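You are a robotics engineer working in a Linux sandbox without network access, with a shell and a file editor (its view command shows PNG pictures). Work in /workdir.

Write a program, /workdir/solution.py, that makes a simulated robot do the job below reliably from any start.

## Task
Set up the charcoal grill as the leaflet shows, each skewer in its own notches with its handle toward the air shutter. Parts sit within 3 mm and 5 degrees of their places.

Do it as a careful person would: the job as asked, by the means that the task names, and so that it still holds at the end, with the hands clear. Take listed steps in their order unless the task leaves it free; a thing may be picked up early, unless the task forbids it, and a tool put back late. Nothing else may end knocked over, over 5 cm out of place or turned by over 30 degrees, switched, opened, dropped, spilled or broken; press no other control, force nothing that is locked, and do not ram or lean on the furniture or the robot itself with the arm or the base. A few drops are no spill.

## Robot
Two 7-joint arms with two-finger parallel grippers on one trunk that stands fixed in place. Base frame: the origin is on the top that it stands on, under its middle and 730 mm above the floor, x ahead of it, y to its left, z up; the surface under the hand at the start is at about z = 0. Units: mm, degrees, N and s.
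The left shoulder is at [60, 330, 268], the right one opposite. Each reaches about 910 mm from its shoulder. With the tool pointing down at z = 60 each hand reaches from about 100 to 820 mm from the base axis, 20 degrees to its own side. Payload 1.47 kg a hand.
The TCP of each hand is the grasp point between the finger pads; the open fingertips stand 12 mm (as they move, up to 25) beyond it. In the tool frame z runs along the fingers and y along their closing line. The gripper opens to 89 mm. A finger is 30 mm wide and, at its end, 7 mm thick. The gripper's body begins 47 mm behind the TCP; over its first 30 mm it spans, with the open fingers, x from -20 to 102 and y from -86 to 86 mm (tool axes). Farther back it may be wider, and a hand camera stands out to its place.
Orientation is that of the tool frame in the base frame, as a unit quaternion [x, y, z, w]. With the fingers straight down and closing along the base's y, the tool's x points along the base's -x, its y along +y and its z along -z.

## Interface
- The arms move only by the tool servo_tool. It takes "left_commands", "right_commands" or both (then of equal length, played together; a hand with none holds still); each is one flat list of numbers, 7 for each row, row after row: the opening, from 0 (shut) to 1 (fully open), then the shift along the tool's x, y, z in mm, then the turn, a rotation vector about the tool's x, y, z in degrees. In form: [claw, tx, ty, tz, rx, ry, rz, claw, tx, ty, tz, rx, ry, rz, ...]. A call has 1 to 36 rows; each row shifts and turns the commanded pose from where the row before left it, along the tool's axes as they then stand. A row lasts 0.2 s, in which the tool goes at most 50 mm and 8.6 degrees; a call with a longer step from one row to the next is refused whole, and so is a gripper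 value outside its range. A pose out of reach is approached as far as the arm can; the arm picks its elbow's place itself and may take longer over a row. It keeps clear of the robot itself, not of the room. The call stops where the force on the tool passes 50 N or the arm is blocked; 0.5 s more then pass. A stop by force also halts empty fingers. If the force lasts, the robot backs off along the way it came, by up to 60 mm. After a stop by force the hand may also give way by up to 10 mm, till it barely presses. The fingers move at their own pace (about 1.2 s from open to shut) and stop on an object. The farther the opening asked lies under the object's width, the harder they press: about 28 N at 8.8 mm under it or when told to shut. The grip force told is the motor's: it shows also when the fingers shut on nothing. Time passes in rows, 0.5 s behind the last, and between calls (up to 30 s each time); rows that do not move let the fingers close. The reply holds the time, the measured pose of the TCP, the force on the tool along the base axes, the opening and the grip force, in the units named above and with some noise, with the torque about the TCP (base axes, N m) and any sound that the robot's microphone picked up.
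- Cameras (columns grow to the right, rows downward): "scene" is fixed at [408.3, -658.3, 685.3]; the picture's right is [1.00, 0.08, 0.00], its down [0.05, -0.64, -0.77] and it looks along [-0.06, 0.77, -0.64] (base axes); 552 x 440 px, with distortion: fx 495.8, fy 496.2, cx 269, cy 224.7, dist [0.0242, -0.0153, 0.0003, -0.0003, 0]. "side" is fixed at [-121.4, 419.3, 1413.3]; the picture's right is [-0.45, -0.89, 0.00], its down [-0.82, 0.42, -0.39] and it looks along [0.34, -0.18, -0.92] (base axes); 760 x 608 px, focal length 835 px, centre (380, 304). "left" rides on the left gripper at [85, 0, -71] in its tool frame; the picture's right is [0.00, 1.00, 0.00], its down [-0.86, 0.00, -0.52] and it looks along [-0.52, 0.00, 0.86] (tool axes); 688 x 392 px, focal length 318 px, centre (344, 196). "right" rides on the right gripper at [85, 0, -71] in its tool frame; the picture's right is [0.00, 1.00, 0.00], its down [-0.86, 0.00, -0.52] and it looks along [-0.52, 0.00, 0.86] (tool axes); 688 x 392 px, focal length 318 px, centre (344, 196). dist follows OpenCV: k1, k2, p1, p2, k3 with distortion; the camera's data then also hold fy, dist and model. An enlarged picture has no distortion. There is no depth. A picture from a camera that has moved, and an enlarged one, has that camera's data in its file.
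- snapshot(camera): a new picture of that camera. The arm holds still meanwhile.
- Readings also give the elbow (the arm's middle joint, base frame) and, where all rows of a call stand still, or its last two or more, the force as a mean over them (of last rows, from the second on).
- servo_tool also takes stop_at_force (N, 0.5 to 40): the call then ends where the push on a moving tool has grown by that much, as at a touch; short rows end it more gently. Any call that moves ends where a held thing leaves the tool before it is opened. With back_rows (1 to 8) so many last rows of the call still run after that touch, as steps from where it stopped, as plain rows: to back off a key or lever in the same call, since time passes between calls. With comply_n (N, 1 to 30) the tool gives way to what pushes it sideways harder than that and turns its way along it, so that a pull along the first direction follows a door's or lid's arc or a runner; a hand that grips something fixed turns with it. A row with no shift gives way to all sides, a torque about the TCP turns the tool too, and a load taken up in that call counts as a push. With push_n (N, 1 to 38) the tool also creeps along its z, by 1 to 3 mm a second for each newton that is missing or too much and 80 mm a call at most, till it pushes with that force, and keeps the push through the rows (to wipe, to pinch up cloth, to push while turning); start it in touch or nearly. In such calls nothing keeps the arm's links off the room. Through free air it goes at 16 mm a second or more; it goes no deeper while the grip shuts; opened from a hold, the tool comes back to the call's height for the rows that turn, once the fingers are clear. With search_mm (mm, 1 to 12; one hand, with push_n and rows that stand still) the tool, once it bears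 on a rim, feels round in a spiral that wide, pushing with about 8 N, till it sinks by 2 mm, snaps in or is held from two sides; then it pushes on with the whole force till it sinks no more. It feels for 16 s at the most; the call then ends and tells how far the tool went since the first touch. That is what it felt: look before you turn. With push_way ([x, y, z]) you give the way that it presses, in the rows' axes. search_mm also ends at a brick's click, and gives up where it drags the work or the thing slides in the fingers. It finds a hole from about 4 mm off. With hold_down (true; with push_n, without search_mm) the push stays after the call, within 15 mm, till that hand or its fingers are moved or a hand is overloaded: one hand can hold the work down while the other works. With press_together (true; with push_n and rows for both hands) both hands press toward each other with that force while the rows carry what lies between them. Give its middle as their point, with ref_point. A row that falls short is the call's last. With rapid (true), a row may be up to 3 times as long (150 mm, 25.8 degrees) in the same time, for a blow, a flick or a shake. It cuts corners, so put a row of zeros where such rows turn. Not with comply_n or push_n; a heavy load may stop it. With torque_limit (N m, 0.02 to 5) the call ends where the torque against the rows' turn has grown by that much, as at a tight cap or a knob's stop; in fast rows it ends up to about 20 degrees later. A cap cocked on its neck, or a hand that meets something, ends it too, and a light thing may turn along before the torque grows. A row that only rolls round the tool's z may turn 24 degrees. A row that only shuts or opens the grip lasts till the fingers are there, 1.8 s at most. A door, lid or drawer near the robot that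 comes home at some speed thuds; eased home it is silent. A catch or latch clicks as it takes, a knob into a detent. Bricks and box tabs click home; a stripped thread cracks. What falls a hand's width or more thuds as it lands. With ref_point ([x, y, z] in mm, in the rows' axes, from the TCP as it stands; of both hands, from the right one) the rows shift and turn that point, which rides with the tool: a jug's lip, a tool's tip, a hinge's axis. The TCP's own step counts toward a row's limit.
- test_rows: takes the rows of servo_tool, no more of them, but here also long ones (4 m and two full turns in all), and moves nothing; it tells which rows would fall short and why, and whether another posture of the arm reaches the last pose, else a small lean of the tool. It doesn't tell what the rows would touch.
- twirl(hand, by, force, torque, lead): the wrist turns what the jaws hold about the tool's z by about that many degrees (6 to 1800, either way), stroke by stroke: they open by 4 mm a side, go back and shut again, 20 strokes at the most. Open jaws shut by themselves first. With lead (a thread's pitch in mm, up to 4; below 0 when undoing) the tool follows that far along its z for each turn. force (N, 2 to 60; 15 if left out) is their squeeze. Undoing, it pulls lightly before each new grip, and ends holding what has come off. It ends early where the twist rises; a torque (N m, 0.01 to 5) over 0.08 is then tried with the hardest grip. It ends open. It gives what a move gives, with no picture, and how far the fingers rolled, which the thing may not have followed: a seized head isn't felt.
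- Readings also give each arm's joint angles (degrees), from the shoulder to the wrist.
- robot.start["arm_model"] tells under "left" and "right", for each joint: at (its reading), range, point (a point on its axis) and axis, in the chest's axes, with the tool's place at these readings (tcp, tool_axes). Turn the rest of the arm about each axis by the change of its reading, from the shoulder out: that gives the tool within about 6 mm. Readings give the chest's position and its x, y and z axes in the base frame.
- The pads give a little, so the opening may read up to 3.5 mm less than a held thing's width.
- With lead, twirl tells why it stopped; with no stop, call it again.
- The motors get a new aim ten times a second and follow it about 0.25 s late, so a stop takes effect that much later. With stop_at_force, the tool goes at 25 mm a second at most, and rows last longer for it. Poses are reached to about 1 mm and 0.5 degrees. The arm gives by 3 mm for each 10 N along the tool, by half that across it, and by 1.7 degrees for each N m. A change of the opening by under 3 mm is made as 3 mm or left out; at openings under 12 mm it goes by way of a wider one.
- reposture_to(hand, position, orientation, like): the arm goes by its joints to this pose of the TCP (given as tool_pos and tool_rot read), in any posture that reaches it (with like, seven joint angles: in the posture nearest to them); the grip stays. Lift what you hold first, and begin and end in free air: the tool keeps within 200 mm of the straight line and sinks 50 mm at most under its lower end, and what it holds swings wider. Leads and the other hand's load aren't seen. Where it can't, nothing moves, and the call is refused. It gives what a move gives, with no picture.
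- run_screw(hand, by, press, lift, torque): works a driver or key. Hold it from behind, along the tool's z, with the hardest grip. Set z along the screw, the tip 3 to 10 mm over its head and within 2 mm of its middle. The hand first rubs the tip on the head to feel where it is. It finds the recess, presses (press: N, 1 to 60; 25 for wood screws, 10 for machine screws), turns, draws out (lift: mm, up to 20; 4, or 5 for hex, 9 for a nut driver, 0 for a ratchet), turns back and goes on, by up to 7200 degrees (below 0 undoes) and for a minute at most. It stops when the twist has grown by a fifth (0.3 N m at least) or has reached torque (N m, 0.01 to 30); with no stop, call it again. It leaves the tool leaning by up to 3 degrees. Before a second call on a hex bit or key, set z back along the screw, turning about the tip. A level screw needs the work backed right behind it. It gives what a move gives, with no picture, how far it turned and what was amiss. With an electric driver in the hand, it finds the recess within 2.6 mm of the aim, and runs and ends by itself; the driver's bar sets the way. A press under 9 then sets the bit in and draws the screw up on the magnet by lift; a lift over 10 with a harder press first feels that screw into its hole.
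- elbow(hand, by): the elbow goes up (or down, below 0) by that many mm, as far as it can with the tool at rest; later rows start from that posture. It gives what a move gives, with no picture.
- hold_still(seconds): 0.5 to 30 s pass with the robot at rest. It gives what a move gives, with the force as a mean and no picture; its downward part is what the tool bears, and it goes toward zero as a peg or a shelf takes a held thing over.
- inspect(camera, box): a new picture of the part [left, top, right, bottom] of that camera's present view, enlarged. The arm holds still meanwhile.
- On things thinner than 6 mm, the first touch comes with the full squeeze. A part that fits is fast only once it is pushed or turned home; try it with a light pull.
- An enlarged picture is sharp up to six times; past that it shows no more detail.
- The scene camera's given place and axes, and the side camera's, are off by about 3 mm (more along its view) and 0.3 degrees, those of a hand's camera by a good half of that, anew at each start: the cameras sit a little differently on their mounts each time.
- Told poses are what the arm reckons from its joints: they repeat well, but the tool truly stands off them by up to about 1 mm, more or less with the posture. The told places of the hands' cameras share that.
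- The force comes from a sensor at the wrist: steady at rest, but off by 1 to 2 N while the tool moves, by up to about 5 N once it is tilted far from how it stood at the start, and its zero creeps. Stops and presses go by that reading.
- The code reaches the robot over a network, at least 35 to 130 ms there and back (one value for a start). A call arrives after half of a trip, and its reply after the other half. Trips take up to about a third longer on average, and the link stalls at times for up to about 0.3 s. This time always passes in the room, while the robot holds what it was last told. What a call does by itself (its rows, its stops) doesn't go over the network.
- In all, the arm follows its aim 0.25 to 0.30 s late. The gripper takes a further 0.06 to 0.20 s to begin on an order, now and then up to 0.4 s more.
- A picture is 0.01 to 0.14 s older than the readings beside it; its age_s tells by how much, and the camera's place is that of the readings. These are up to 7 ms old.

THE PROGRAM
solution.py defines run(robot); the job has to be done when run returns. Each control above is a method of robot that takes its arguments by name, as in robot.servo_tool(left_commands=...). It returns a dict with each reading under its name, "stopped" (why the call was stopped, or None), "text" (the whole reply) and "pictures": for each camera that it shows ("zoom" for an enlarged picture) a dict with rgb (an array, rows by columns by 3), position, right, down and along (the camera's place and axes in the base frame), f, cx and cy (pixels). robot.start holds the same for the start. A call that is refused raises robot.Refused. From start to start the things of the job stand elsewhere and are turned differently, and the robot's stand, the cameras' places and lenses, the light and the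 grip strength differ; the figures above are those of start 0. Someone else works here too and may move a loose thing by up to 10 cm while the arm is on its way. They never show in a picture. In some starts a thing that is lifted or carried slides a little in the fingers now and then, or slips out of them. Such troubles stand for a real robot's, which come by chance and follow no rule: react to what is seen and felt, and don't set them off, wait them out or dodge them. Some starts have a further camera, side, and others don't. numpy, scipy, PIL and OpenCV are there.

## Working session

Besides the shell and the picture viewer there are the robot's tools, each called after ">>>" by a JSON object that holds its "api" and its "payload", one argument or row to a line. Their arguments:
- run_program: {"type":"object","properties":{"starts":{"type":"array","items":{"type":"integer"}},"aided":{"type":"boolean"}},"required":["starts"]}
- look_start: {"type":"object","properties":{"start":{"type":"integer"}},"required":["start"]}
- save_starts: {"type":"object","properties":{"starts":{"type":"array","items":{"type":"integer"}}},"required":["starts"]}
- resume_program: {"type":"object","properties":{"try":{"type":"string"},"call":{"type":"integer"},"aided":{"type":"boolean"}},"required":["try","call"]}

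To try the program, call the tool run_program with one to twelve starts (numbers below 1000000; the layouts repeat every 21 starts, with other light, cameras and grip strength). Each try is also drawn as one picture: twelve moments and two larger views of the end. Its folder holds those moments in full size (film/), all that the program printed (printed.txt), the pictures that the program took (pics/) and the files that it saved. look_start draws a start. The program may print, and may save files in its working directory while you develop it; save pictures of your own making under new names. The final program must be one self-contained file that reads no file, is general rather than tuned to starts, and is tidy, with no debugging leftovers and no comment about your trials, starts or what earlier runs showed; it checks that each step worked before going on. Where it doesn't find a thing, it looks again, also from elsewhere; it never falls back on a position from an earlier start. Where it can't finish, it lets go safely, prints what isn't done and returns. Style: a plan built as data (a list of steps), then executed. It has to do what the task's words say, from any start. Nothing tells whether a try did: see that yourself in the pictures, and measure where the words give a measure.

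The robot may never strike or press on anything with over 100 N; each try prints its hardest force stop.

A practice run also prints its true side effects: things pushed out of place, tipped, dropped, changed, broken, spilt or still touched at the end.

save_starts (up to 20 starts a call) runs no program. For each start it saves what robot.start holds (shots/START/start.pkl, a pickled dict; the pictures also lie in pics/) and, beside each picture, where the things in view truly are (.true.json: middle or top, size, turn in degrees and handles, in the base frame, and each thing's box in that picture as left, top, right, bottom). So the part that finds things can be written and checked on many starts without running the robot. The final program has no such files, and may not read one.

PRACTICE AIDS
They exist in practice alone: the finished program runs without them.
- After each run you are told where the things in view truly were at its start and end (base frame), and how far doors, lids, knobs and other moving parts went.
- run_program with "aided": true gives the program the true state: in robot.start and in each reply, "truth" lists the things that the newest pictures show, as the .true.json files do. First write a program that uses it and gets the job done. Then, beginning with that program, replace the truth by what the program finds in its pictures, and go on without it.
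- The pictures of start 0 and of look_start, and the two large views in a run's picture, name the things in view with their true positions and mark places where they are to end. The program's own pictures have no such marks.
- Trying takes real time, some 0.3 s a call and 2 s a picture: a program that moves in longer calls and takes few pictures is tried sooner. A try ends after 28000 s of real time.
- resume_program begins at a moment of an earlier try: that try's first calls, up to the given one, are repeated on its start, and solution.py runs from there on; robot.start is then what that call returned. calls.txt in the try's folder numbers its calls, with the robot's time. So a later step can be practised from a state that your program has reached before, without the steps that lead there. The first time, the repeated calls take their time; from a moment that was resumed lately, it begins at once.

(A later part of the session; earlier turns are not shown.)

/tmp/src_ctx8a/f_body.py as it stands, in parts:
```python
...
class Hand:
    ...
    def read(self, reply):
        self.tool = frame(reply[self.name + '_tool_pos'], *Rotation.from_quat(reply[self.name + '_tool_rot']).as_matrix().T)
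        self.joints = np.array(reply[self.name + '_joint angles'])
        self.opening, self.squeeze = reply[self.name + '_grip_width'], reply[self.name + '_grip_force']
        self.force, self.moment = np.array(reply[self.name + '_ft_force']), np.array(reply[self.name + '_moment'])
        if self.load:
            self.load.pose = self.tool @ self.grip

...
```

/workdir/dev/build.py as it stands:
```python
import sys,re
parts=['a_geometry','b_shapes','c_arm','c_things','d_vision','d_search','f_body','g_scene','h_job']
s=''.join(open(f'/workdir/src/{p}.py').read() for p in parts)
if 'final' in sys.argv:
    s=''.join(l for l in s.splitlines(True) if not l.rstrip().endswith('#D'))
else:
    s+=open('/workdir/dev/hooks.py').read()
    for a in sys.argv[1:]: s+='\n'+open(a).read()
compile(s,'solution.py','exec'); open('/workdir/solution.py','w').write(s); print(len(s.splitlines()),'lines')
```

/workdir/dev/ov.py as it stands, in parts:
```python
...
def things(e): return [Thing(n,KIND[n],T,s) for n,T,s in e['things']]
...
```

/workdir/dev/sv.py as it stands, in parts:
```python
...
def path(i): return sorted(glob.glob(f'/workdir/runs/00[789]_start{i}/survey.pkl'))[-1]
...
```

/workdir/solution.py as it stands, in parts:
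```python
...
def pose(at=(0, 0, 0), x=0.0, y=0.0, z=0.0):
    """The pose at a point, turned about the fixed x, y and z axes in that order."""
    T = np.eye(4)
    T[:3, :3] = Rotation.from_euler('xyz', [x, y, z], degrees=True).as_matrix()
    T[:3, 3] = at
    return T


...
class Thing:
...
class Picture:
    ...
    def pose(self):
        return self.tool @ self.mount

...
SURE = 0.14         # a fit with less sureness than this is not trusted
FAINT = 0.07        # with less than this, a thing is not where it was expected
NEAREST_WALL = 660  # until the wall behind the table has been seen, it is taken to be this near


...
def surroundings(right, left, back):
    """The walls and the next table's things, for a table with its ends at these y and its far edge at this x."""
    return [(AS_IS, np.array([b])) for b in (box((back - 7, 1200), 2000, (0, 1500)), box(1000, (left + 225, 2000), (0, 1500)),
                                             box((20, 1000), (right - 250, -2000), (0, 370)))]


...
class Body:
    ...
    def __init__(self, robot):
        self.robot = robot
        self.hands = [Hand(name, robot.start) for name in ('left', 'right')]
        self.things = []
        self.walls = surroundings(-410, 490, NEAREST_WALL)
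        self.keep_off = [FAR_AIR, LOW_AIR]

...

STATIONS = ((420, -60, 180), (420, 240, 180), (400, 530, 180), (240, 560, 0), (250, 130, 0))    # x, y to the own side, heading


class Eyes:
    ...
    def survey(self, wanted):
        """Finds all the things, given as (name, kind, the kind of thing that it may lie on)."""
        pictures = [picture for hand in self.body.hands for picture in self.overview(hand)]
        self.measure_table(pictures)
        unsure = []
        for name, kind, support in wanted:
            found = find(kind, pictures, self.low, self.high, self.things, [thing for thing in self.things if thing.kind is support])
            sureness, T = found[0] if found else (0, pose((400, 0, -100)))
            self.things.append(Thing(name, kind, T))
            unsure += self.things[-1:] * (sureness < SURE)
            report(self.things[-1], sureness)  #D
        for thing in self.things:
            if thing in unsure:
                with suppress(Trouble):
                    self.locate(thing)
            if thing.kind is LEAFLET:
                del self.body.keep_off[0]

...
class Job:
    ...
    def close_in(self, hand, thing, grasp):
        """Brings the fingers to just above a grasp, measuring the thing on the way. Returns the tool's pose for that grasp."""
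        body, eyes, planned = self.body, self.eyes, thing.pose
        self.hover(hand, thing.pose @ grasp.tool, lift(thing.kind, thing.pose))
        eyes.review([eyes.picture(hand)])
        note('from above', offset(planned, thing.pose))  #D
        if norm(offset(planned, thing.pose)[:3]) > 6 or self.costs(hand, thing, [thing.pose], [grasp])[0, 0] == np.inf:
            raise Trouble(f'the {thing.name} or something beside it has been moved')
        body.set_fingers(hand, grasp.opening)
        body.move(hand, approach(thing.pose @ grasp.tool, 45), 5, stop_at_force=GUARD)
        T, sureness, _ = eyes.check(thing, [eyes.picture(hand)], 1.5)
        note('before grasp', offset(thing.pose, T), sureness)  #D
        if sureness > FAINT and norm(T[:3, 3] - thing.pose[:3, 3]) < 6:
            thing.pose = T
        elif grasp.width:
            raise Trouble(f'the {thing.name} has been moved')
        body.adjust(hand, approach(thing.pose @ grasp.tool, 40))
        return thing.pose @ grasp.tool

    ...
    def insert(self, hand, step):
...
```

```bash
cd /workdir && cat > dev/t_low.py <<'E'
import glob,re,sys,collections,numpy as np
for d in sorted(glob.glob('/workdir/runs/0[3-9]*')):
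    try: L=open(d+'/log.txt').read().splitlines()
    except: continue
    name=None; seq=[]
    for i,l in enumerate(L):
        l=re.sub(r' +',' ',l)
        m=re.search(r'\] choose (.*?) (left|right)',l)
        if m: name=m.group(1)
        m=re.search(r'\] (lowered|felt) \[(.*?)\]',l)
        if m: seq.append((m.group(1)[0],np.array(m.group(2).split(),float)[:3].round(1).tolist()))
        if seq and ('PLACED' in l or 'TROUBLE' in l or 'seen' in l):
            if name!='air shutter' and (len(seq)>1): print(d[14:],name,seq,'->',l[12:50])
            seq=[]
E
dev/py dev/t_low.py | cut -c1-220
```

```text
030_start12 rail [('l', [0.5, -0.4, 9.0]), ('l', [1.0, -0.2, 9.0]), ('f', [1.2, 0.1, 1.3])] -> LACED back rail into its brackets [ 0.
030_start12 rail [('l', [0.1, -0.2, 11.0]), ('l', [0.2, 0.0, 1.2])] -> LACED front rail into its brackets [ 0
030_start9 grate [('l', [0.2, -1.2, 4.6]), ('l', [0.3, -0.8, 4.2]), ('f', [-0.5, -0.4, 1.9])] -> LACED grate onto the ledges [-0.15 -1.
032_start100 rail [('l', [-0.0, 0.3, 9.3]), ('l', [0.1, -0.0, 8.9]), ('f', [-1.9, -0.3, -0.2])] -> LACED back rail into its brackets [ 0.
032_start100 rail [('l', [0.3, -0.5, 8.8]), ('l', [0.3, -0.5, 8.2]), ('f', [1.5, -0.1, 0.4])] -> LACED front rail into its brackets [ 0
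032_start101 rail [('l', [-0.7, -0.5, 2.7]), ('l', [0.3, -0.4, 3.2]), ('f', [2.4, -0.3, -2.7])] -> LACED back rail into its brackets [-0.
032_start101 chicken skewer [('l', [0.3, 0.7, 9.6]), ('l', [-0.1, -0.5, 2.0])] -> LACED chicken skewer into the left not
032_start101 pepper skewer [('l', [0.4, -0.2, 6.0]), ('l', [0.2, -0.2, 5.4])] -> een grill [251.1 142.6 0.4] -77.6 up [
032_start103 rail [('l', [-0.2, 0.5, 12.2]), ('l', [-0.6, 0.5, 11.7]), ('f', [-2.3, -0.2, -0.5])] -> LACED back rail into its brackets [ 0.
034_start21 rail [('l', [0.5, 0.5, 6.9]), ('l', [-0.0, 0.4, 4.4]), ('f', [2.4, 0.5, -0.9])] -> PLACED back rail into its brackets [ 0
034_start22 rail [('l', [0.7, -0.3, 4.9]), ('l', [0.1, -0.2, 4.9]), ('f', [2.8, -0.0, 5.1]), ('f', [-2.2, 3.1, -0.3])] -> PLACED back rail into its brackets [-0
034_start22 rail [('l', [-0.3, 0.1, 6.4]), ('l', [-0.2, -0.1, 6.4]), ('f', [-0.2, -5.7, 0.6])] -> PLACED front rail into its brackets [ 
034_start22 pepper skewer [('l', [-0.1, 0.4, 4.6]), ('l', [-0.0, 0.3, 0.0])] ->  PLACED pepper skewer into the middle 
035_start24 grate [('l', [-0.2, -0.2, 29.8]), ('l', [-0.1, -0.3, 28.2]), ('f', [0.8, 1.9, 15.6]), ('f', [1.2, 3.1, 0.1])] -> LACED grate onto the ledges [ 1.21 1.9
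036_start23 charcoal stick [('l', [0.3, -0.2, 7.0]), ('l', [0.3, -0.3, 6.4])] -> seen grill [253.3 236.9 -0.2] -76.9 up
036_start23 charcoal stick [('l', [0.3, 0.1, 5.8]), ('l', [0.4, -0.1, 5.3])] -> TROUBLE the charcoal stick does not go
042_start27 grate [('l', [0.7, 0.4, 6.5]), ('l', [0.4, 0.1, 6.5]), ('f', [-1.5, -1.1, 5.9]), ('f', [-0.7, -1.7, 5.9])] -> ROUBLE the grate does not go in
042_start27 rail [('l', [-0.1, -0.0, 6.9]), ('l', [-0.2, -0.0, 6.9]), ('f', [-1.5, -0.5, 0.9])] ->  PLACED front rail into its brackets [
042_start28 rail [('l', [0.0, -0.5, 6.4]), ('l', [-0.1, -0.3, 6.0]), ('f', [-1.8, -0.2, 0.1])] -> PLACED front rail into its brackets [-
042_start29 rail [('l', [0.3, -0.2, 8.5]), ('l', [0.5, -0.2, -0.4])] -> PLACED back rail into its brackets [ 0
045_start29 rail [('l', [0.4, 0.1, 7.6]), ('l', [0.2, 0.0, 7.2]), ('f', [-1.1, -0.2, -0.3])] -> PLACED front rail into its brackets [-
050_start106 rail [('l', [0.1, 0.5, 9.5]), ('l', [0.5, -0.2, 6.4]), ('f', [1.4, 0.3, 1.4])] -> LACED back rail into its brackets [ 0.
050_start106 rail [('l', [0.6, 0.1, 8.7]), ('l', [0.1, -0.0, 7.1]), ('f', [-1.6, 0.2, -1.1])] -> LACED front rail into its brackets [-0
050_start107 rail [('l', [-0.0, -0.6, 7.7]), ('l', [0.4, 0.3, 4.7]), ('f', [2.5, 0.2, -1.0])] -> LACED back rail into its brackets [ 0.
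050_start107 rail [('l', [-1.2, -0.0, 5.8]), ('l', [-0.4, -0.0, 5.6]), ('f', [-2.9, -0.2, -0.8])] -> LACED front rail into its brackets [-0
050_start133 rail [('l', [0.1, 0.0, 6.3]), ('l', [-0.5, -0.2, 3.7]), ('f', [-0.8, 0.4, -1.5])] -> LACED front rail into its brackets [ 0
051_start108 rail [('l', [-0.7, 0.1, 9.0]), ('l', [-0.5, 0.1, 7.8]), ('f', [-0.9, 0.6, -0.0])] -> LACED front rail into its brackets [-0
051_start108 chicken skewer [('l', [-0.3, 0.6, 4.5]), ('l', [0.2, -0.1, -0.3])] -> LACED chicken skewer into the left not
051_start109 rail [('l', [-0.3, 0.1, 8.9]), ('l', [-0.1, 0.1, 8.4]), ('f', [1.7, 0.3, 0.2])] -> LACED back rail into its brackets [-0.
051_start109 rail [('l', [-0.2, 0.1, 10.3]), ('l', [-0.2, 0.0, 9.1]), ('f', [-1.8, 0.1, 1.2])] -> LACED front rail into its brackets [-0
051_start110 rail [('l', [0.6, 0.3, 7.6]), ('l', [0.0, 0.3, 6.5]), ('f', [-1.3, 0.0, -1.4])] -> LACED front rail into its brackets [-0
051_start111 rail [('l', [0.2, 0.3, 5.5]), ('l', [-0.1, 0.4, 5.5]), ('f', [1.8, 0.1, -0.8])] -> LACED back rail into its brackets [ 0.
051_start111 rail [('l', [-0.1, 0.2, 9.3]), ('l', [-0.3, 0.3, 6.9]), ('f', [-0.2, 0.3, 1.2])] -> LACED front rail into its brackets [ 0
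051_start113 rail [('l', [-0.4, -0.5, 7.0]), ('l', [-0.1, 0.3, 6.3]), ('f', [-2.2, 0.2, -1.1])] -> LACED back rail into its brackets [-0.
051_start113 rail [('l', [-0.4, -0.2, 10.4]), ('l', [-0.5, -0.4, 2.7]), ('f', [-1.3, 0.2, 0.7])] -> LACED front rail into its brackets [-0
051_start115 rail [('l', [-0.3, 0.2, 7.6]), ('l', [-0.0, -0.0, 7.0]), ('f', [1.5, 0.6, -0.7])] -> LACED back rail into its brackets [ 0.
051_start115 rail [('l', [-0.7, -0.8, 5.1]), ('l', [-0.7, -0.5, 5.2]), ('f', [-2.6, -0.4, -0.4])] -> PLACED front rail into its brackets [-
051_start116 rail [('l', [-0.3, -0.5, 8.0]), ('l', [0.0, -0.0, 5.7]), ('f', [-2.2, -0.1, 0.1])] -> LACED back rail into its brackets [-0.
051_start117 rail [('l', [-0.6, -0.2, 4.8]), ('l', [-0.4, -0.2, 0.7])] -> PLACED back rail into its brackets [-0
051_start117 rail [('l', [-0.2, 0.3, 8.6]), ('l', [-0.8, 0.5, 8.0]), ('f', [-1.7, 0.1, 1.7])] -> PLACED front rail into its brackets [-
054_start106 None [('l', [0.1, 0.3, -1.8]), ('l', [-1.3, 0.8, 18.9]), ('l', [-1.6, 0.0, 13.1]), ('l', [-1.5, -0.3, 9.8]), ('l', [-1.5, -0.0, 3.0]), ('l', [-1.2, 0.3, 1.1]), ('l', [0.1, 0.8, 18.3]), ('l', [0.8, 0.0, -1.7]
055_start118 rail [('l', [-0.3, 0.1, 3.7]), ('l', [0.1, 0.0, 3.8]), ('f', [-2.3, 0.2, -1.6])] -> LACED back rail into its brackets [-0.
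055_start118 rail [('l', [0.5, 0.4, 9.7]), ('l', [0.1, 0.1, 4.6]), ('f', [-3.4, 0.2, -0.8])] -> LACED front rail into its brackets [-0
055_start119 rail [('l', [-0.0, 0.4, 6.2]), ('l', [-0.3, 0.0, 5.5]), ('f', [-2.5, 0.5, -2.2])] -> LACED front rail into its brackets [-0
055_start120 rail [('l', [0.2, 0.2, 7.4]), ('l', [0.4, 0.3, 7.5]), ('f', [1.9, -0.0, 0.6])] -> LACED back rail into its brackets [ 0.
055_start120 rail [('l', [-0.2, 0.2, 7.7]), ('l', [0.3, -0.0, 6.8]), ('f', [1.8, 0.0, -1.5])] -> LACED front rail into its brackets [ 0
055_start121 rail [('l', [0.1, -0.8, 9.8]), ('l', [0.1, -0.2, 0.2])] -> LACED front rail into its brackets [-0
055_start122 rail [('l', [-0.6, 0.5, 7.4]), ('l', [0.0, 0.7, 7.0]), ('f', [1.4, 0.7, 0.6])] -> PLACED front rail into its brackets [ 
055_start124 rail [('l', [-0.7, 0.3, 9.6]), ('l', [0.2, 0.5, 6.3]), ('f', [-1.5, 0.0, 5.8]), ('f', [-2.7, 0.3, 0.7])] -> PLACED front rail into its brackets [-
055_start125 rail [('l', [-0.3, -0.2, 7.3]), ('l', [0.3, 0.1, 6.4]), ('f', [2.2, 0.1, -1.4])] -> LACED front rail into its brackets [ 0
056_start126 rail [('l', [0.1, -0.1, 4.8]), ('l', [0.4, -0.5, 4.7]), ('f', [1.2, -0.1, 0.1])] -> LACED back rail into its brackets [ 0.
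056_start127 grate [('l', [1.2, 0.3, 8.4]), ('l', [0.7, 0.3, -1.0])] -> LACED grate onto the ledges [ 1.59 0.6
056_start127 rail [('l', [-0.6, -0.3, 4.0]), ('l', [-0.6, -0.3, 4.0]), ('f', [-0.4, -0.7, 3.7]), ('f', [-1.4, -0.8, 5.3])] -> een grill [327.9 238.4 1.2] -96.6 up [
056_start127 rail [('l', [-0.9, -0.1, 13.6]), ('l', [-0.0, -0.5, 13.8]), ('f', [-1.4, 0.2, 8.3])] -> ROUBLE the rail slipped out of the fin
056_start127 rail [('l', [0.3, 0.2, 7.4]), ('l', [0.4, -0.0, 7.3]), ('f', [0.0, 0.0, 2.5]), ('f', [1.4, -0.1, 2.2])] -> LACED front rail into its brackets [ 0
056_start128 rail [('l', [-0.4, 0.4, 8.8]), ('l', [-0.3, 0.2, 8.8]), ('f', [1.0, 0.2, -0.1])] -> LACED back rail into its brackets [ 0.
056_start128 rail [('l', [-0.5, 0.2, 7.2]), ('l', [0.1, 0.3, 7.1]), ('f', [-2.7, -0.2, -1.3])] -> LACED front rail into its brackets [-0
056_start132 rail [('l', [-0.7, -0.4, 7.0]), ('l', [-0.5, -0.7, 7.3]), ('f', [-2.1, -0.2, -0.0])] -> LACED front rail into its brackets [-0
056_start134 rail [('l', [-0.0, -0.9, 7.8]), ('l', [-0.1, -0.9, 7.8]), ('f', [-0.3, 0.5, 2.6]), ('f', [2.9, -0.1, -2.9])] -> LACED back rail into its brackets [ 0.
056_start136 rail [('l', [-0.1, 0.1, 5.8]), ('l', [-0.1, 0.2, 5.8]), ('f', [-2.6, -0.6, -0.2])] ->  PLACED front rail into its brackets [
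056_start137 rail [('l', [-0.4, 0.4, 9.2]), ('l', [0.0, -0.0, 3.9]), ('f', [-0.8, 0.5, 2.3])] -> LACED back rail into its brackets [-0.
056_start138 rail [('l', [-0.6, 0.2, 7.7]), ('l', [-0.7, -0.0, 7.2]), ('f', [-1.4, 0.1, 1.3])] -> LACED back rail into its brackets [-0.
056_start138 rail [('l', [0.4, 0.3, 11.5]), ('l', [0.3, 0.1, 10.2]), ('f', [2.1, 0.1, 1.6])] -> LACED front rail into its brackets [ 0
056_start139 rail [('l', [0.0, -0.3, 7.6]), ('l', [0.1, -0.2, 7.0]), ('f', [1.7, 0.2, -1.2])] -> LACED back rail into its brackets [ 0.
057_start140 rail [('l', [0.3, 0.2, 5.8]), ('l', [0.4, 0.2, 5.8]), ('f', [1.9, -0.0, -0.8])] -> LACED back rail into its brackets [ 0.
057_start141 rail [('l', [-0.3, 0.1, 9.0]), ('l', [0.1, -0.1, 8.2]), ('f', [1.3, -0.1, -1.1])] -> LACED front rail into its brackets [ 0
057_start142 rail [('l', [0.2, -0.2, 5.3]), ('l', [0.3, -0.5, 1.5])] -> LACED front rail into its brackets [-0
057_start143 rail [('l', [-0.4, -0.6, 8.9]), ('l', [0.0, -0.3, 8.2]), ('f', [0.8, 0.5, 0.9])] -> LACED back rail into its brackets [ 0.
057_start143 rail [('l', [0.3, -0.5, 3.4]), ('l', [0.3, 0.4, 3.7]), ('f', [-2.5, 0.6, -2.2])] -> LACED front rail into its brackets [ 0
057_start144 rail [('l', [0.6, 0.5, 8.3]), ('l', [0.5, 0.5, 7.1]), ('f', [2.0, 0.1, 1.2])] -> LACED front rail into its brackets [ 0
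057_start145 rail [('l', [-0.5, 0.4, 5.7]), ('l', [-0.3, -0.2, 5.1]), ('f', [-1.6, 0.2, 0.3])] -> LACED back rail into its brackets [-0.
057_start145 rail [('l', [0.3, 0.4, 6.4]), ('l', [-1.0, -0.2, 4.7]), ('f', [-1.1, -0.7, 0.6])] -> LACED front rail into its brackets [-0
057_start146 rail [('l', [-0.2, 0.4, 10.5]), ('l', [-0.2, 0.1, 0.9])] -> LACED back rail into its brackets [-0.
057_start146 rail [('l', [-0.6, 0.5, 5.5]), ('l', [-0.5, 0.4, 3.7]), ('f', [-2.4, 0.2, -1.6])] -> LACED front rail into its brackets [-0
057_start157 rail [('l', [-0.1, -0.2, 6.6]), ('l', [0.2, 0.6, 3.6]), ('f', [-0.2, -0.2, -0.2])] -> LACED back rail into its brackets [-0.
058_start147 rail [('l', [0.3, 0.2, 9.7]), ('l', [0.6, 0.1, 9.4]), ('f', [1.5, 0.4, -0.6])] -> LACED back rail into its brackets [ 0.
058_start147 rail [('l', [-0.5, 0.1, 8.8]), ('l', [-0.1, -0.0, 8.7]), ('f', [-0.2, 0.1, 0.1])] -> LACED front rail into its brackets [-0
058_start148 rail [('l', [-0.5, -0.3, 9.4]), ('l', [-0.5, -0.3, 9.4]), ('f', [0.4, 0.2, 4.0]), ('f', [1.4, 0.6, -1.3])] -> LACED front rail into its brackets [ 0
058_start149 rail [('l', [-0.4, 0.0, 7.1]), ('l', [0.4, -0.1, 6.4]), ('f', [-2.6, -0.1, -1.2])] -> LACED front rail into its brackets [-0
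058_start151 rail [('l', [-0.4, 0.0, 12.3]), ('l', [-0.0, 0.3, 12.3]), ('f', [3.2, -1.0, 12.9]), ('f', [2.4, -10.2, 6.9])] -> een grill [298.6 267. -0.7] -161.3 up 
058_start151 rail [('l', [0.5, 0.5, 13.0]), ('l', [0.3, 0.2, 12.9]), ('f', [-4.9, 0.5, 12.1]), ('f', [-4.4, 0.0, 7.6])] -> ROUBLE the rail does not go in
058_start151 rail [('l', [-0.6, 0.2, 8.5]), ('l', [-0.0, -0.0, 6.8]), ('f', [-2.0, 0.0, 1.3])] -> LACED front rail into its brackets [ 0
058_start152 rail [('l', [0.7, -0.3, 6.1]), ('l', [0.4, -0.6, 6.1]), ('f', [2.0, 0.1, -2.0])] -> LACED back rail into its brackets [ 0.
058_start152 rail [('l', [0.3, 0.1, 10.2]), ('l', [0.7, -0.2, 9.8]), ('f', [1.7, -0.2, 2.2])] -> LACED front rail into its brackets [ 0
058_start153 rail [('l', [0.6, 0.1, 7.8]), ('l', [0.8, -0.0, 7.3]), ('f', [2.0, 0.3, 1.7])] -> LACED front rail into its brackets [-0
058_start153 chicken skewer [('l', [0.1, 0.7, 4.6]), ('l', [0.2, -0.2, -1.2])] -> LACED chicken skewer into the left not
058_start154 rail [('l', [0.1, -0.3, 8.0]), ('l', [0.5, -0.4, 6.8]), ('f', [1.7, 0.2, -0.4])] -> LACED front rail into its brackets [ 0
058_start155 rail [('l', [-0.0, -0.0, 5.6]), ('l', [-0.1, 0.2, -0.6])] -> LACED back rail into its brackets [ 0.
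```

```bash
cd /workdir && cp -r src /tmp/src_ctx9a && cat > /tmp/e1.py <<'E'
import sys; sys.path.insert(0,'/workdir/dev'); from ed import *
sub('job',"""        if sureness > FAINT and norm(T[:3, 3] - thing.pose[:3, 3]) < 6:
            thing.pose = T""","""        if sureness > (FAINT if thing.fallen else SURE) and norm(T[:3, 3] - thing.pose[:3, 3]) < 6:
            thing.pose = T""")
sub('scene',"(0, pose((400, 0, -100)))","(0, UNSEEN)")
sub('scene',"""# x, y to the own side, heading
""","""# x, y to the own side, heading
UNSEEN = pose((400, 0, -100))       # until a thing is found, it is kept under the table, where it is in nobody's way
""")
sub('scene',"self.things.append(Thing(name, kind, T))","self.things.append(Thing(name, kind, T.copy()))")
sub('body',"surroundings(-410, 490, NEAREST_WALL)","surroundings(*NEAREST_ENDS, NEAREST_WALL)")
sub('search',"""NEAREST_WALL = 660  # until the wall behind the table has been seen, it is taken to be this near
""","""NEAREST_WALL, NEAREST_ENDS = 660, (-410, 490)   # until the table has been measured, its wall and its ends are taken to be this near
""")
E
python3 /tmp/e1.py && python3 dev/build.py && grep -l "Giving up" runs/*/printed.txt | tail -5; grep -n "UNSEEN\|NEAREST_ENDS" solution.py
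```

```text
2145 lines
runs/048_start104/printed.txt
runs/048_start105/printed.txt
runs/048_start112/printed.txt
runs/048_start114/printed.txt
811:NEAREST_WALL, NEAREST_ENDS = 660, (-410, 490)   # until the table has been measured, its wall and its ends are taken to be this near
1164:        self.walls = surroundings(*NEAREST_ENDS, NEAREST_WALL)
1355:UNSEEN = pose((400, 0, -100))       # until a thing is found, it is kept under the table, where it is in nobody's way
1419:            sureness, T = found[0] if found else (0, UNSEEN)
```

>>> {"api": "run_program", "payload": {
  "starts": [160,161,162,163,164,165,166,167,168,169,170,171]
}}

```text
start 160: the program ran to its end; ended at 2007 s after 1147 calls; force stops 0; side effects: none; picture: runs/059_start160/film.png
truly, at the start (base frame, mm): clay table grill middle [263.0, 246.0, 62.0], turned -84.0 degrees; iron fire grate middle [229.0, 600.0, 16.0], turned -86.0 degrees; air shutter middle [460.0, -122.0, 4.0], turned -66.0 degrees; notched rail middle [414.0, 536.0, 20.0], turned -87.0 degrees; charcoal stick middle [440.0, 193.0, 13.0], turned -96.0 degrees; notched rail middle [461.0, 539.0, 20.0], turned -87.0 degrees; charcoal stick middle [643.0, 97.0, 13.0], turned -172.0 degrees; chicken skewer middle [196.0, -123.0, 21.0], turned -18.0 degrees; pepper skewer middle [305.0, -242.0, 13.0], turned -21.0 degrees; meatball skewer middle [149.0, 12.0, 21.0], turned 111.0 degrees; shutter stand middle [445.0, 15.0, 20.0], turned -90.0 degrees; skewer plate middle [216.0, -65.0, 5.0], turned -74.0 degrees; leaflet middle [633.0, 482.0, 133.0], turned -92.0 degrees; rail holder middle [437.0, 537.0, 9.0], turned -87.0 degrees
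truly, at the end (base frame, mm): clay table grill middle [263.0, 246.0, 62.0], turned -84.0 degrees; iron fire grate middle [268.0, 246.0, 82.0], turned -84.0 degrees; air shutter middle [186.0, 239.0, 60.0], turned -84.0 degrees; notched rail middle [326.0, 252.0, 124.0], turned -84.0 degrees; charcoal stick middle [260.0, 308.0, 84.0], turned -85.0 degrees; notched rail middle [209.0, 241.0, 124.0], turned 96.0 degrees; charcoal stick middle [273.0, 186.0, 84.0], turned -84.0 degrees; chicken skewer middle [247.0, 309.0, 129.0], turned -85.0 degrees; pepper skewer middle [254.0, 245.0, 129.0], turned -85.0 degrees; meatball skewer middle [259.0, 180.0, 129.0], turned -84.0 degrees; skewer plate middle [216.0, -65.0, 5.0], turned -74.0 degrees; shutter stand middle [445.0, -22.0, 20.0], turned -90.0 degrees
air shutter into its guides: the air shutter does not go in
air shutter into its guides: the air shutter slipped out of the fingers
back rail into its brackets: the rail is not in its place
back rail into its brackets: the rail is not in its place
front rail into its brackets: the rail has slid in the fingers
meatball skewer into the right notches: the meatball skewer is not in its place
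The grill is set up.

start 161: the program ran to its end; ended at 1140 s after 685 calls; force stops 0; side effects: none; picture: runs/059_start161/film.png
truly, at the start (base frame, mm): clay table grill middle [275.0, 257.0, 62.0], turned -90.0 degrees; iron fire grate middle [248.0, 591.0, 16.0], turned 71.0 degrees; air shutter middle [447.0, 216.0, 4.0], turned 73.0 degrees; notched rail middle [396.0, 551.0, 20.0], turned -86.0 degrees; charcoal stick middle [584.0, 136.0, 13.0], turned 167.0 degrees; notched rail middle [444.0, 554.0, 20.0], turned -86.0 degrees; charcoal stick middle [544.0, -112.0, 13.0], turned 99.0 degrees; chicken skewer middle [176.0, 53.0, 13.0], turned 94.0 degrees; pepper skewer middle [414.0, -162.0, 13.0], turned 169.0 degrees; meatball skewer middle [164.0, -62.0, 19.0], turned 132.0 degrees; shutter stand middle [445.0, 15.0, 20.0], turned -90.0 degrees; skewer plate middle [255.0, -92.0, 5.0], turned -89.0 degrees
truly, at the end (base frame, mm): clay table grill middle [275.0, 257.0, 62.0], turned -90.0 degrees; iron fire grate middle [280.0, 256.0, 82.0], turned -90.0 degrees; air shutter middle [197.0, 257.0, 60.0], turned -90.0 degrees; notched rail middle [337.0, 256.0, 124.0], turned -90.0 degrees; charcoal stick middle [278.0, 317.0, 84.0], turned 90.0 degrees; notched rail middle [220.0, 256.0, 124.0], turned -90.0 degrees; charcoal stick middle [279.0, 194.0, 84.0], turned 90.0 degrees; chicken skewer middle [264.0, 321.0, 129.0], turned -90.0 degrees; pepper skewer middle [264.0, 256.0, 129.0], turned -90.0 degrees; meatball skewer middle [265.0, 191.0, 129.0], turned -90.0 degrees; shutter stand middle [445.0, 15.0, 20.0], turned -90.0 degrees; skewer plate middle [255.0, -92.0, 5.0], turned -89.0 degrees
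chicken skewer into the left notches: the chicken skewer is not in its place
The grill is set up.

start 162: the program ran to its end; ended at 1174 s after 735 calls; force stops 0; side effects: none; picture: runs/059_start162/film.png
truly, at the start (base frame, mm): clay table grill middle [325.0, 191.0, 62.0], turned 173.0 degrees; iron fire grate middle [219.0, 480.0, 16.0], turned 93.0 degrees; air shutter middle [622.0, 47.0, 4.0], turned 136.0 degrees; notched rail middle [457.0, 477.0, 12.0], turned -92.0 degrees; charcoal stick middle [412.0, -206.0, 13.0], turned -86.0 degrees; notched rail middle [394.0, 443.0, 20.0], turned -94.0 degrees; charcoal stick middle [625.0, -196.0, 13.0], turned 43.0 degrees; chicken skewer middle [204.0, -108.0, 21.0], turned 38.0 degrees; pepper skewer middle [261.0, 32.0, 13.0], turned 72.0 degrees; meatball skewer middle [262.0, -308.0, 13.0], turned 82.0 degrees; shutter stand middle [445.0, -85.0, 20.0], turned -90.0 degrees; skewer plate middle [247.0, -147.0, 5.0], turned -100.0 degrees; leaflet middle [626.0, 392.0, 133.0], turned -90.0 degrees; rail holder middle [370.0, 445.0, 9.0], turned -94.0 degrees
truly, at the end (base frame, mm): clay table grill middle [325.0, 191.0, 62.0], turned 173.0 degrees; iron fire grate middle [324.0, 187.0, 82.0], turned -7.0 degrees; air shutter middle [333.0, 268.0, 60.0], turned 173.0 degrees; notched rail middle [330.0, 245.0, 124.0], turned -6.0 degrees; charcoal stick middle [384.0, 180.0, 84.0], turned -7.0 degrees; notched rail middle [317.0, 129.0, 124.0], turned 174.0 degrees; charcoal stick middle [263.0, 194.0, 84.0], turned -7.0 degrees; chicken skewer middle [390.0, 193.0, 129.0], turned 173.0 degrees; pepper skewer middle [325.0, 200.0, 129.0], turned 173.0 degrees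; meatball skewer middle [257.0, 180.0, 129.0], turned -6.0 degrees; rail holder middle [370.0, 445.0, 9.0], turned -94.0 degrees
meatball skewer into the right notches: the meatball skewer slipped out of the fingers
The grill is set up.

start 163: the program ran to its end; ended at 1536 s after 822 calls; force stops 0; side effects: none; picture: runs/059_start163/film.png
truly, at the start (base frame, mm): clay table grill middle [291.0, -177.0, 62.0], turned -95.0 degrees; iron fire grate middle [153.0, 145.0, 16.0], turned -15.0 degrees; air shutter middle [523.0, -198.0, 4.0], turned -53.0 degrees; notched rail middle [468.0, 27.0, 12.0], turned 88.0 degrees; charcoal stick middle [499.0, -523.0, 13.0], turned 139.0 degrees; notched rail middle [131.0, -160.0, 12.0], turned -84.0 degrees; charcoal stick middle [628.0, -302.0, 13.0], turned -98.0 degrees; chicken skewer middle [150.0, -447.0, 13.0], turned -97.0 degrees; pepper skewer middle [256.0, -586.0, 19.0], turned -136.0 degrees; meatball skewer middle [273.0, -370.0, 21.0], turned 90.0 degrees; leaflet middle [635.0, 84.0, 133.0], turned -92.0 degrees; rail holder middle [375.0, 150.0, 9.0], turned -90.0 degrees; shutter stand middle [445.0, -385.0, 20.0], turned -90.0 degrees
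truly, at the end (base frame, mm): clay table grill middle [291.0, -177.0, 62.0], turned -95.0 degrees; iron fire grate middle [296.0, -177.0, 82.0], turned 85.0 degrees; air shutter middle [214.0, -171.0, 60.0], turned -95.0 degrees; notched rail middle [237.0, -173.0, 124.0], turned 85.0 degrees; charcoal stick middle [291.0, -237.0, 84.0], turned 85.0 degrees; notched rail middle [354.0, -182.0, 124.0], turned -95.0 degrees; charcoal stick middle [300.0, -117.0, 84.0], turned -95.0 degrees; chicken skewer middle [288.0, -112.0, 129.0], turned -94.0 degrees; pepper skewer middle [280.0, -177.0, 129.0], turned -95.0 degrees; meatball skewer middle [276.0, -241.0, 129.0], turned -94.0 degrees; shutter stand middle [445.0, -385.0, 20.0], turned -90.0 degrees; skewer plate middle [295.0, -460.0, 5.0], turned -90.0 degrees
chicken skewer into the left notches: the chicken skewer has been moved
pepper skewer into the middle notches: the pepper skewer is not in its place
pepper skewer into the middle notches: the pepper skewer is not in its place
The grill is set up.

start 164: the program ran to its end; ended at 1050 s after 605 calls; force stops 0; side effects: none; picture: runs/059_start164/film.png
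truly, at the start (base frame, mm): clay table grill middle [247.0, 142.0, 62.0], turned -77.0 degrees; iron fire grate middle [205.0, 469.0, 16.0], turned 88.0 degrees; air shutter middle [452.0, 221.0, 4.0], turned -124.0 degrees; notched rail middle [470.0, 550.0, 12.0], turned -95.0 degrees; charcoal stick middle [422.0, 58.0, 13.0], turned -93.0 degrees; notched rail middle [383.0, 494.0, 20.0], turned -92.0 degrees; charcoal stick middle [527.0, 1.0, 13.0], turned 168.0 degrees; chicken skewer middle [258.0, -186.0, 21.0], turned -66.0 degrees; pepper skewer middle [522.0, -289.0, 13.0], turned 98.0 degrees; meatball skewer middle [272.0, -107.0, 21.0], turned -79.0 degrees; shutter stand middle [445.0, -85.0, 20.0], turned -90.0 degrees; leaflet middle [611.0, 455.0, 133.0], turned -91.0 degrees; skewer plate middle [299.0, -170.0, 5.0], turned -79.0 degrees; rail holder middle [359.0, 494.0, 9.0], turned -92.0 degrees
truly, at the end (base frame, mm): clay table grill middle [247.0, 142.0, 62.0], turned -77.0 degrees; iron fire grate middle [252.0, 144.0, 82.0], turned 102.0 degrees; air shutter middle [171.0, 124.0, 60.0], turned -77.0 degrees; notched rail middle [194.0, 130.0, 124.0], turned -78.0 degrees; charcoal stick middle [237.0, 202.0, 84.0], turned -78.0 degrees; notched rail middle [308.0, 156.0, 124.0], turned -77.0 degrees; charcoal stick middle [264.0, 83.0, 84.0], turned 102.0 degrees; chicken skewer middle [223.0, 203.0, 129.0], turned -78.0 degrees; pepper skewer middle [238.0, 140.0, 129.0], turned -78.0 degrees; meatball skewer middle [251.0, 76.0, 129.0], turned -77.0 degrees; shutter stand middle [445.0, -85.0, 20.0], turned -90.0 degrees; skewer plate middle [299.0, -170.0, 5.0], turned -79.0 degrees
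The grill is set up.

start 165: the program ran to its end; ended at 1078 s after 639 calls; force stops 0; side effects: none; picture: runs/059_start165/film.png
truly, at the start (base frame, mm): clay table grill middle [257.0, 177.0, 62.0], turned 178.0 degrees; iron fire grate middle [156.0, 553.0, 16.0], turned 49.0 degrees; air shutter middle [315.0, 0.0, 13.0], turned 134.0 degrees; notched rail middle [451.0, 495.0, 12.0], turned -91.0 degrees; charcoal stick middle [420.0, -105.0, 13.0], turned -16.0 degrees; notched rail middle [361.0, 492.0, 20.0], turned -92.0 degrees; charcoal stick middle [512.0, 161.0, 13.0], turned 149.0 degrees; chicken skewer middle [479.0, -244.0, 13.0], turned 37.0 degrees; pepper skewer middle [215.0, -77.0, 21.0], turned -156.0 degrees; meatball skewer middle [229.0, -207.0, 13.0], turned -89.0 degrees; shutter stand middle [445.0, 15.0, 20.0], turned -90.0 degrees; skewer plate middle [276.0, -64.0, 5.0], turned -91.0 degrees; leaflet middle [628.0, 457.0, 133.0], turned -92.0 degrees; rail holder middle [337.0, 492.0, 9.0], turned -92.0 degrees
truly, at the end (base frame, mm): clay table grill middle [257.0, 177.0, 62.0], turned 178.0 degrees; iron fire grate middle [257.0, 173.0, 82.0], turned -2.0 degrees; air shutter middle [260.0, 255.0, 60.0], turned 178.0 degrees; notched rail middle [259.0, 232.0, 124.0], turned -2.0 degrees; charcoal stick middle [195.0, 175.0, 84.0], turned -2.0 degrees; notched rail middle [256.0, 114.0, 124.0], turned -2.0 degrees; charcoal stick middle [318.0, 172.0, 84.0], turned 178.0 degrees; chicken skewer middle [323.0, 185.0, 129.0], turned 179.0 degrees; pepper skewer middle [257.0, 187.0, 129.0], turned 178.0 degrees; meatball skewer middle [192.0, 188.0, 129.0], turned 178.0 degrees; shutter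 stand middle [445.0, 15.0, 20.0], turned -90.0 degrees; skewer plate middle [276.0, -64.0, 5.0], turned -91.0 degrees; rail holder middle [337.0, 492.0, 9.0], turned -92.0 degrees
grate onto the ledges: the grate has been moved
The grill is set up.

start 166: the program ran to its end; ended at 1063 s after 647 calls; force stops 0; side effects: none; picture: runs/059_start166/film.png
truly, at the start (base frame, mm): clay table grill middle [331.0, 199.0, 62.0], turned -5.0 degrees; iron fire grate middle [164.0, 621.0, 16.0], turned 42.0 degrees; air shutter middle [548.0, -44.0, 4.0], turned -180.0 degrees; notched rail middle [424.0, 561.0, 12.0], turned -86.0 degrees; charcoal stick middle [406.0, -101.0, 13.0], turned -88.0 degrees; notched rail middle [373.0, 553.0, 20.0], turned -89.0 degrees; charcoal stick middle [537.0, -152.0, 13.0], turned 17.0 degrees; chicken skewer middle [151.0, -69.0, 21.0], turned -82.0 degrees; pepper skewer middle [328.0, -231.0, 13.0], turned 155.0 degrees; meatball skewer middle [229.0, 37.0, 21.0], turned 97.0 degrees; shutter stand middle [479.0, 1.0, 20.0], turned -88.0 degrees; skewer plate middle [219.0, -54.0, 5.0], turned -89.0 degrees
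truly, at the end (base frame, mm): clay table grill middle [331.0, 199.0, 62.0], turned -5.0 degrees; iron fire grate middle [332.0, 202.0, 82.0], turned -5.0 degrees; air shutter middle [325.0, 121.0, 60.0], turned -5.0 degrees; notched rail middle [326.0, 145.0, 124.0], turned -5.0 degrees; charcoal stick middle [270.0, 208.0, 84.0], turned -5.0 degrees; notched rail middle [336.0, 261.0, 124.0], turned -5.0 degrees; charcoal stick middle [392.0, 198.0, 84.0], turned -5.0 degrees; chicken skewer middle [265.0, 194.0, 129.0], turned -5.0 degrees; pepper skewer middle [330.0, 189.0, 129.0], turned -5.0 degrees; meatball skewer middle [395.0, 183.0, 129.0], turned -5.0 degrees; shutter stand middle [478.0, 1.0, 20.0], turned -88.0 degrees; leaflet middle [624.0, 410.0, 133.0], turned -89.0 degrees; skewer plate middle [219.0, -54.0, 5.0], turned -89.0 degrees
The grill is set up.

start 167: the program ran to its end; ended at 1155 s after 692 calls; force stops 0; side effects: none; picture: runs/059_start167/film.png
truly, at the start (base frame, mm): clay table grill middle [340.0, 152.0, 62.0], turned 89.0 degrees; iron fire grate middle [193.0, 498.0, 16.0], turned 98.0 degrees; air shutter middle [165.0, 203.0, 4.0], turned 168.0 degrees; notched rail middle [333.0, 448.0, 20.0], turned -88.0 degrees; charcoal stick middle [444.0, -340.0, 13.0], turned -78.0 degrees; notched rail middle [381.0, 450.0, 20.0], turned -88.0 degrees; charcoal stick middle [458.0, -195.0, 13.0], turned -98.0 degrees; chicken skewer middle [200.0, -164.0, 21.0], turned -102.0 degrees; pepper skewer middle [197.0, -320.0, 13.0], turned 28.0 degrees; meatball skewer middle [544.0, -142.0, 13.0], turned -173.0 degrees; shutter stand middle [445.0, -85.0, 20.0], turned -90.0 degrees; skewer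 plate middle [265.0, -199.0, 5.0], turned -118.0 degrees
truly, at the end (base frame, mm): clay table grill middle [340.0, 152.0, 62.0], turned 89.0 degrees; iron fire grate middle [335.0, 151.0, 82.0], turned 89.0 degrees; air shutter middle [417.0, 151.0, 60.0], turned 89.0 degrees; notched rail middle [277.0, 153.0, 124.0], turned -91.0 degrees; charcoal stick middle [336.0, 213.0, 84.0], turned -91.0 degrees; notched rail middle [395.0, 151.0, 124.0], turned -91.0 degrees; charcoal stick middle [335.0, 90.0, 84.0], turned -91.0 degrees; chicken skewer middle [350.0, 87.0, 129.0], turned 89.0 degrees; pepper skewer middle [349.0, 152.0, 129.0], turned 178.0 degrees; meatball skewer middle [351.0, 216.0, 129.0], turned 89.0 degrees; rail holder middle [356.0, 449.0, 9.0], turned -88.0 degrees; leaflet middle [594.0, 461.0, 133.0], turned -91.0 degrees
air shutter into its guides: the right arm has no free way
second charcoal stick onto the grate: the charcoal stick has been moved
The grill is set up.

start 168: the program ran to its end; ended at 1228 s after 739 calls; force stops 0; side effects: none; picture: runs/059_start168/film.png
truly, at the start (base frame, mm): clay table grill middle [277.0, 135.0, 62.0], turned -97.0 degrees; iron fire grate middle [267.0, 525.0, 16.0], turned 117.0 degrees; air shutter middle [613.0, -119.0, 4.0], turned -63.0 degrees; notched rail middle [402.0, 452.0, 20.0], turned -89.0 degrees; charcoal stick middle [558.0, 72.0, 13.0], turned -92.0 degrees; notched rail middle [450.0, 453.0, 20.0], turned -89.0 degrees; charcoal stick middle [467.0, -201.0, 13.0], turned -40.0 degrees; chicken skewer middle [147.0, -68.0, 16.0], turned -98.0 degrees; pepper skewer middle [224.0, -196.0, 21.0], turned 22.0 degrees; meatball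 skewer middle [458.0, 62.0, 13.0], turned -35.0 degrees; shutter stand middle [445.0, -85.0, 20.0], turned -90.0 degrees; skewer plate middle [249.0, -155.0, 5.0], turned -99.0 degrees
truly, at the end (base frame, mm): clay table grill middle [278.0, 135.0, 62.0], turned -97.0 degrees; iron fire grate middle [282.0, 134.0, 82.0], turned 83.0 degrees; air shutter middle [200.0, 144.0, 60.0], turned -97.0 degrees; notched rail middle [340.0, 127.0, 124.0], turned -97.0 degrees; charcoal stick middle [289.0, 196.0, 84.0], turned 83.0 degrees; notched rail middle [224.0, 142.0, 124.0], turned -97.0 degrees; charcoal stick middle [274.0, 74.0, 84.0], turned -97.0 degrees; chicken skewer middle [276.0, 200.0, 129.0], turned -97.0 degrees; pepper skewer middle [267.0, 136.0, 129.0], turned -97.0 degrees; meatball skewer middle [261.0, 71.0, 129.0], turned -97.0 degrees; shutter stand middle [445.0, -85.0, 20.0], turned -90.0 degrees; skewer plate middle [249.0, -155.0, 5.0], turned -99.0 degrees
air shutter into its guides: the air shutter slipped out of the fingers
air shutter into its guides: the air shutter slipped out of the fingers
The grill is set up.

start 169: the program ran to its end; ended at 1072 s after 624 calls; force stops 0; side effects: none; picture: runs/059_start169/film.png
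truly, at the start (base frame, mm): clay table grill middle [324.0, 239.0, 62.0], turned -97.0 degrees; iron fire grate middle [82.0, 538.0, 16.0], turned 112.0 degrees; air shutter middle [544.0, 183.0, 4.0], turned 26.0 degrees; notched rail middle [342.0, 572.0, 20.0], turned -97.0 degrees; charcoal stick middle [349.0, -217.0, 13.0], turned -86.0 degrees; notched rail middle [390.0, 566.0, 20.0], turned -97.0 degrees; charcoal stick middle [442.0, -72.0, 13.0], turned 157.0 degrees; chicken skewer middle [191.0, -92.0, 21.0], turned -106.0 degrees; pepper skewer middle [187.0, -230.0, 17.0], turned 23.0 degrees; meatball skewer middle [205.0, 1.0, 21.0], turned -116.0 degrees; shutter stand middle [445.0, 15.0, 20.0], turned -90.0 degrees; skewer plate middle [204.0, -95.0, 5.0], turned -106.0 degrees; leaflet middle [606.0, 492.0, 133.0], turned -88.0 degrees
truly, at the end (base frame, mm): clay table grill middle [324.0, 239.0, 62.0], turned -97.0 degrees; iron fire grate middle [329.0, 239.0, 82.0], turned 83.0 degrees; air shutter middle [246.0, 248.0, 60.0], turned -97.0 degrees; notched rail middle [386.0, 232.0, 124.0], turned -97.0 degrees; charcoal stick middle [321.0, 178.0, 84.0], turned -97.0 degrees; notched rail middle [270.0, 245.0, 124.0], turned -97.0 degrees; charcoal stick middle [335.0, 300.0, 84.0], turned 83.0 degrees; chicken skewer middle [321.0, 305.0, 129.0], turned -97.0 degrees; pepper skewer middle [313.0, 240.0, 129.0], turned -97.0 degrees; meatball skewer middle [307.0, 176.0, 129.0], turned -97.0 degrees; shutter stand middle [445.0, 15.0, 20.0], turned -90.0 degrees; skewer plate middle [204.0, -95.0, 5.0], turned -106.0 degrees
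pepper skewer into the middle notches: the left arm has no free way
The grill is set up.

start 170: the program ran to its end; ended at 1102 s after 682 calls; force stops 0; side effects: none; picture: runs/059_start170/film.png
truly, at the start (base frame, mm): clay table grill middle [249.0, 237.0, 62.0], turned -77.0 degrees; iron fire grate middle [100.0, 587.0, 16.0], turned -48.0 degrees; air shutter middle [415.0, 130.0, 4.0], turned -174.0 degrees; notched rail middle [322.0, 566.0, 20.0], turned -81.0 degrees; charcoal stick middle [509.0, 122.0, 13.0], turned -62.0 degrees; notched rail middle [463.0, 461.0, 12.0], turned -83.0 degrees; charcoal stick middle [414.0, -90.0, 13.0], turned 72.0 degrees; chicken skewer middle [181.0, -155.0, 21.0], turned -118.0 degrees; pepper skewer middle [634.0, 15.0, 13.0], turned 148.0 degrees; meatball skewer middle [496.0, 217.0, 13.0], turned 92.0 degrees; shutter stand middle [445.0, 15.0, 20.0], turned -90.0 degrees; skewer plate middle [261.0, -76.0, 5.0], turned -98.0 degrees; leaflet middle [620.0, 526.0, 133.0], turned -90.0 degrees; rail holder middle [346.0, 570.0, 9.0], turned -81.0 degrees
truly, at the end (base frame, mm): clay table grill middle [249.0, 237.0, 62.0], turned -77.0 degrees; iron fire grate middle [253.0, 237.0, 82.0], turned -77.0 degrees; air shutter middle [173.0, 219.0, 60.0], turned -77.0 degrees; notched rail middle [196.0, 224.0, 124.0], turned 103.0 degrees; charcoal stick middle [239.0, 297.0, 84.0], turned -77.0 degrees; notched rail middle [310.0, 251.0, 124.0], turned -77.0 degrees; charcoal stick middle [267.0, 179.0, 84.0], turned 103.0 degrees; chicken skewer middle [226.0, 298.0, 129.0], turned -76.0 degrees; pepper skewer middle [241.0, 234.0, 129.0], turned -77.0 degrees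; meatball skewer middle [254.0, 170.0, 129.0], turned -77.0 degrees; shutter stand middle [445.0, 15.0, 20.0], turned -90.0 degrees; skewer plate middle [261.0, -76.0, 5.0], turned -98.0 degrees
air shutter into its guides: the air shutter slipped out of the fingers
first charcoal stick onto the grate: the charcoal stick slipped out of the fingers
The grill is set up.

start 171: the program ran to its end; ended at 947 s after 581 calls; force stops 0; side effects: none; picture: runs/059_start171/film.png
truly, at the start (base frame, mm): clay table grill middle [291.0, 243.0, 62.0], turned -94.0 degrees; iron fire grate middle [117.0, 562.0, 16.0], turned -146.0 degrees; air shutter middle [401.0, -239.0, 4.0], turned 66.0 degrees; notched rail middle [303.0, 609.0, 20.0], turned -93.0 degrees; charcoal stick middle [490.0, -126.0, 13.0], turned -94.0 degrees; notched rail middle [450.0, 591.0, 12.0], turned 72.0 degrees; charcoal stick middle [645.0, -76.0, 13.0], turned -100.0 degrees; chicken skewer middle [462.0, 265.0, 13.0], turned -3.0 degrees; pepper skewer middle [141.0, 53.0, 13.0], turned 161.0 degrees; meatball skewer middle [572.0, 7.0, 13.0], turned -8.0 degrees; skewer plate middle [295.0, -60.0, 5.0], turned -90.0 degrees; shutter stand middle [445.0, 15.0, 20.0], turned -90.0 degrees; leaflet middle [632.0, 394.0, 133.0], turned -84.0 degrees
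truly, at the end (base frame, mm): clay table grill middle [291.0, 243.0, 62.0], turned -94.0 degrees; iron fire grate middle [297.0, 243.0, 82.0], turned 86.0 degrees; air shutter middle [214.0, 249.0, 60.0], turned -94.0 degrees; notched rail middle [354.0, 239.0, 124.0], turned -94.0 degrees; charcoal stick middle [300.0, 303.0, 84.0], turned -94.0 degrees; notched rail middle [237.0, 247.0, 124.0], turned 86.0 degrees; charcoal stick middle [291.0, 182.0, 84.0], turned -94.0 degrees; chicken skewer middle [286.0, 308.0, 129.0], turned -94.0 degrees; pepper skewer middle [281.0, 244.0, 129.0], turned -94.0 degrees; meatball skewer middle [278.0, 180.0, 129.0], turned -94.0 degrees; shutter stand middle [445.0, 15.0, 20.0], turned -90.0 degrees; skewer plate middle [295.0, -60.0, 5.0], turned -90.0 degrees
The grill is set up.
```

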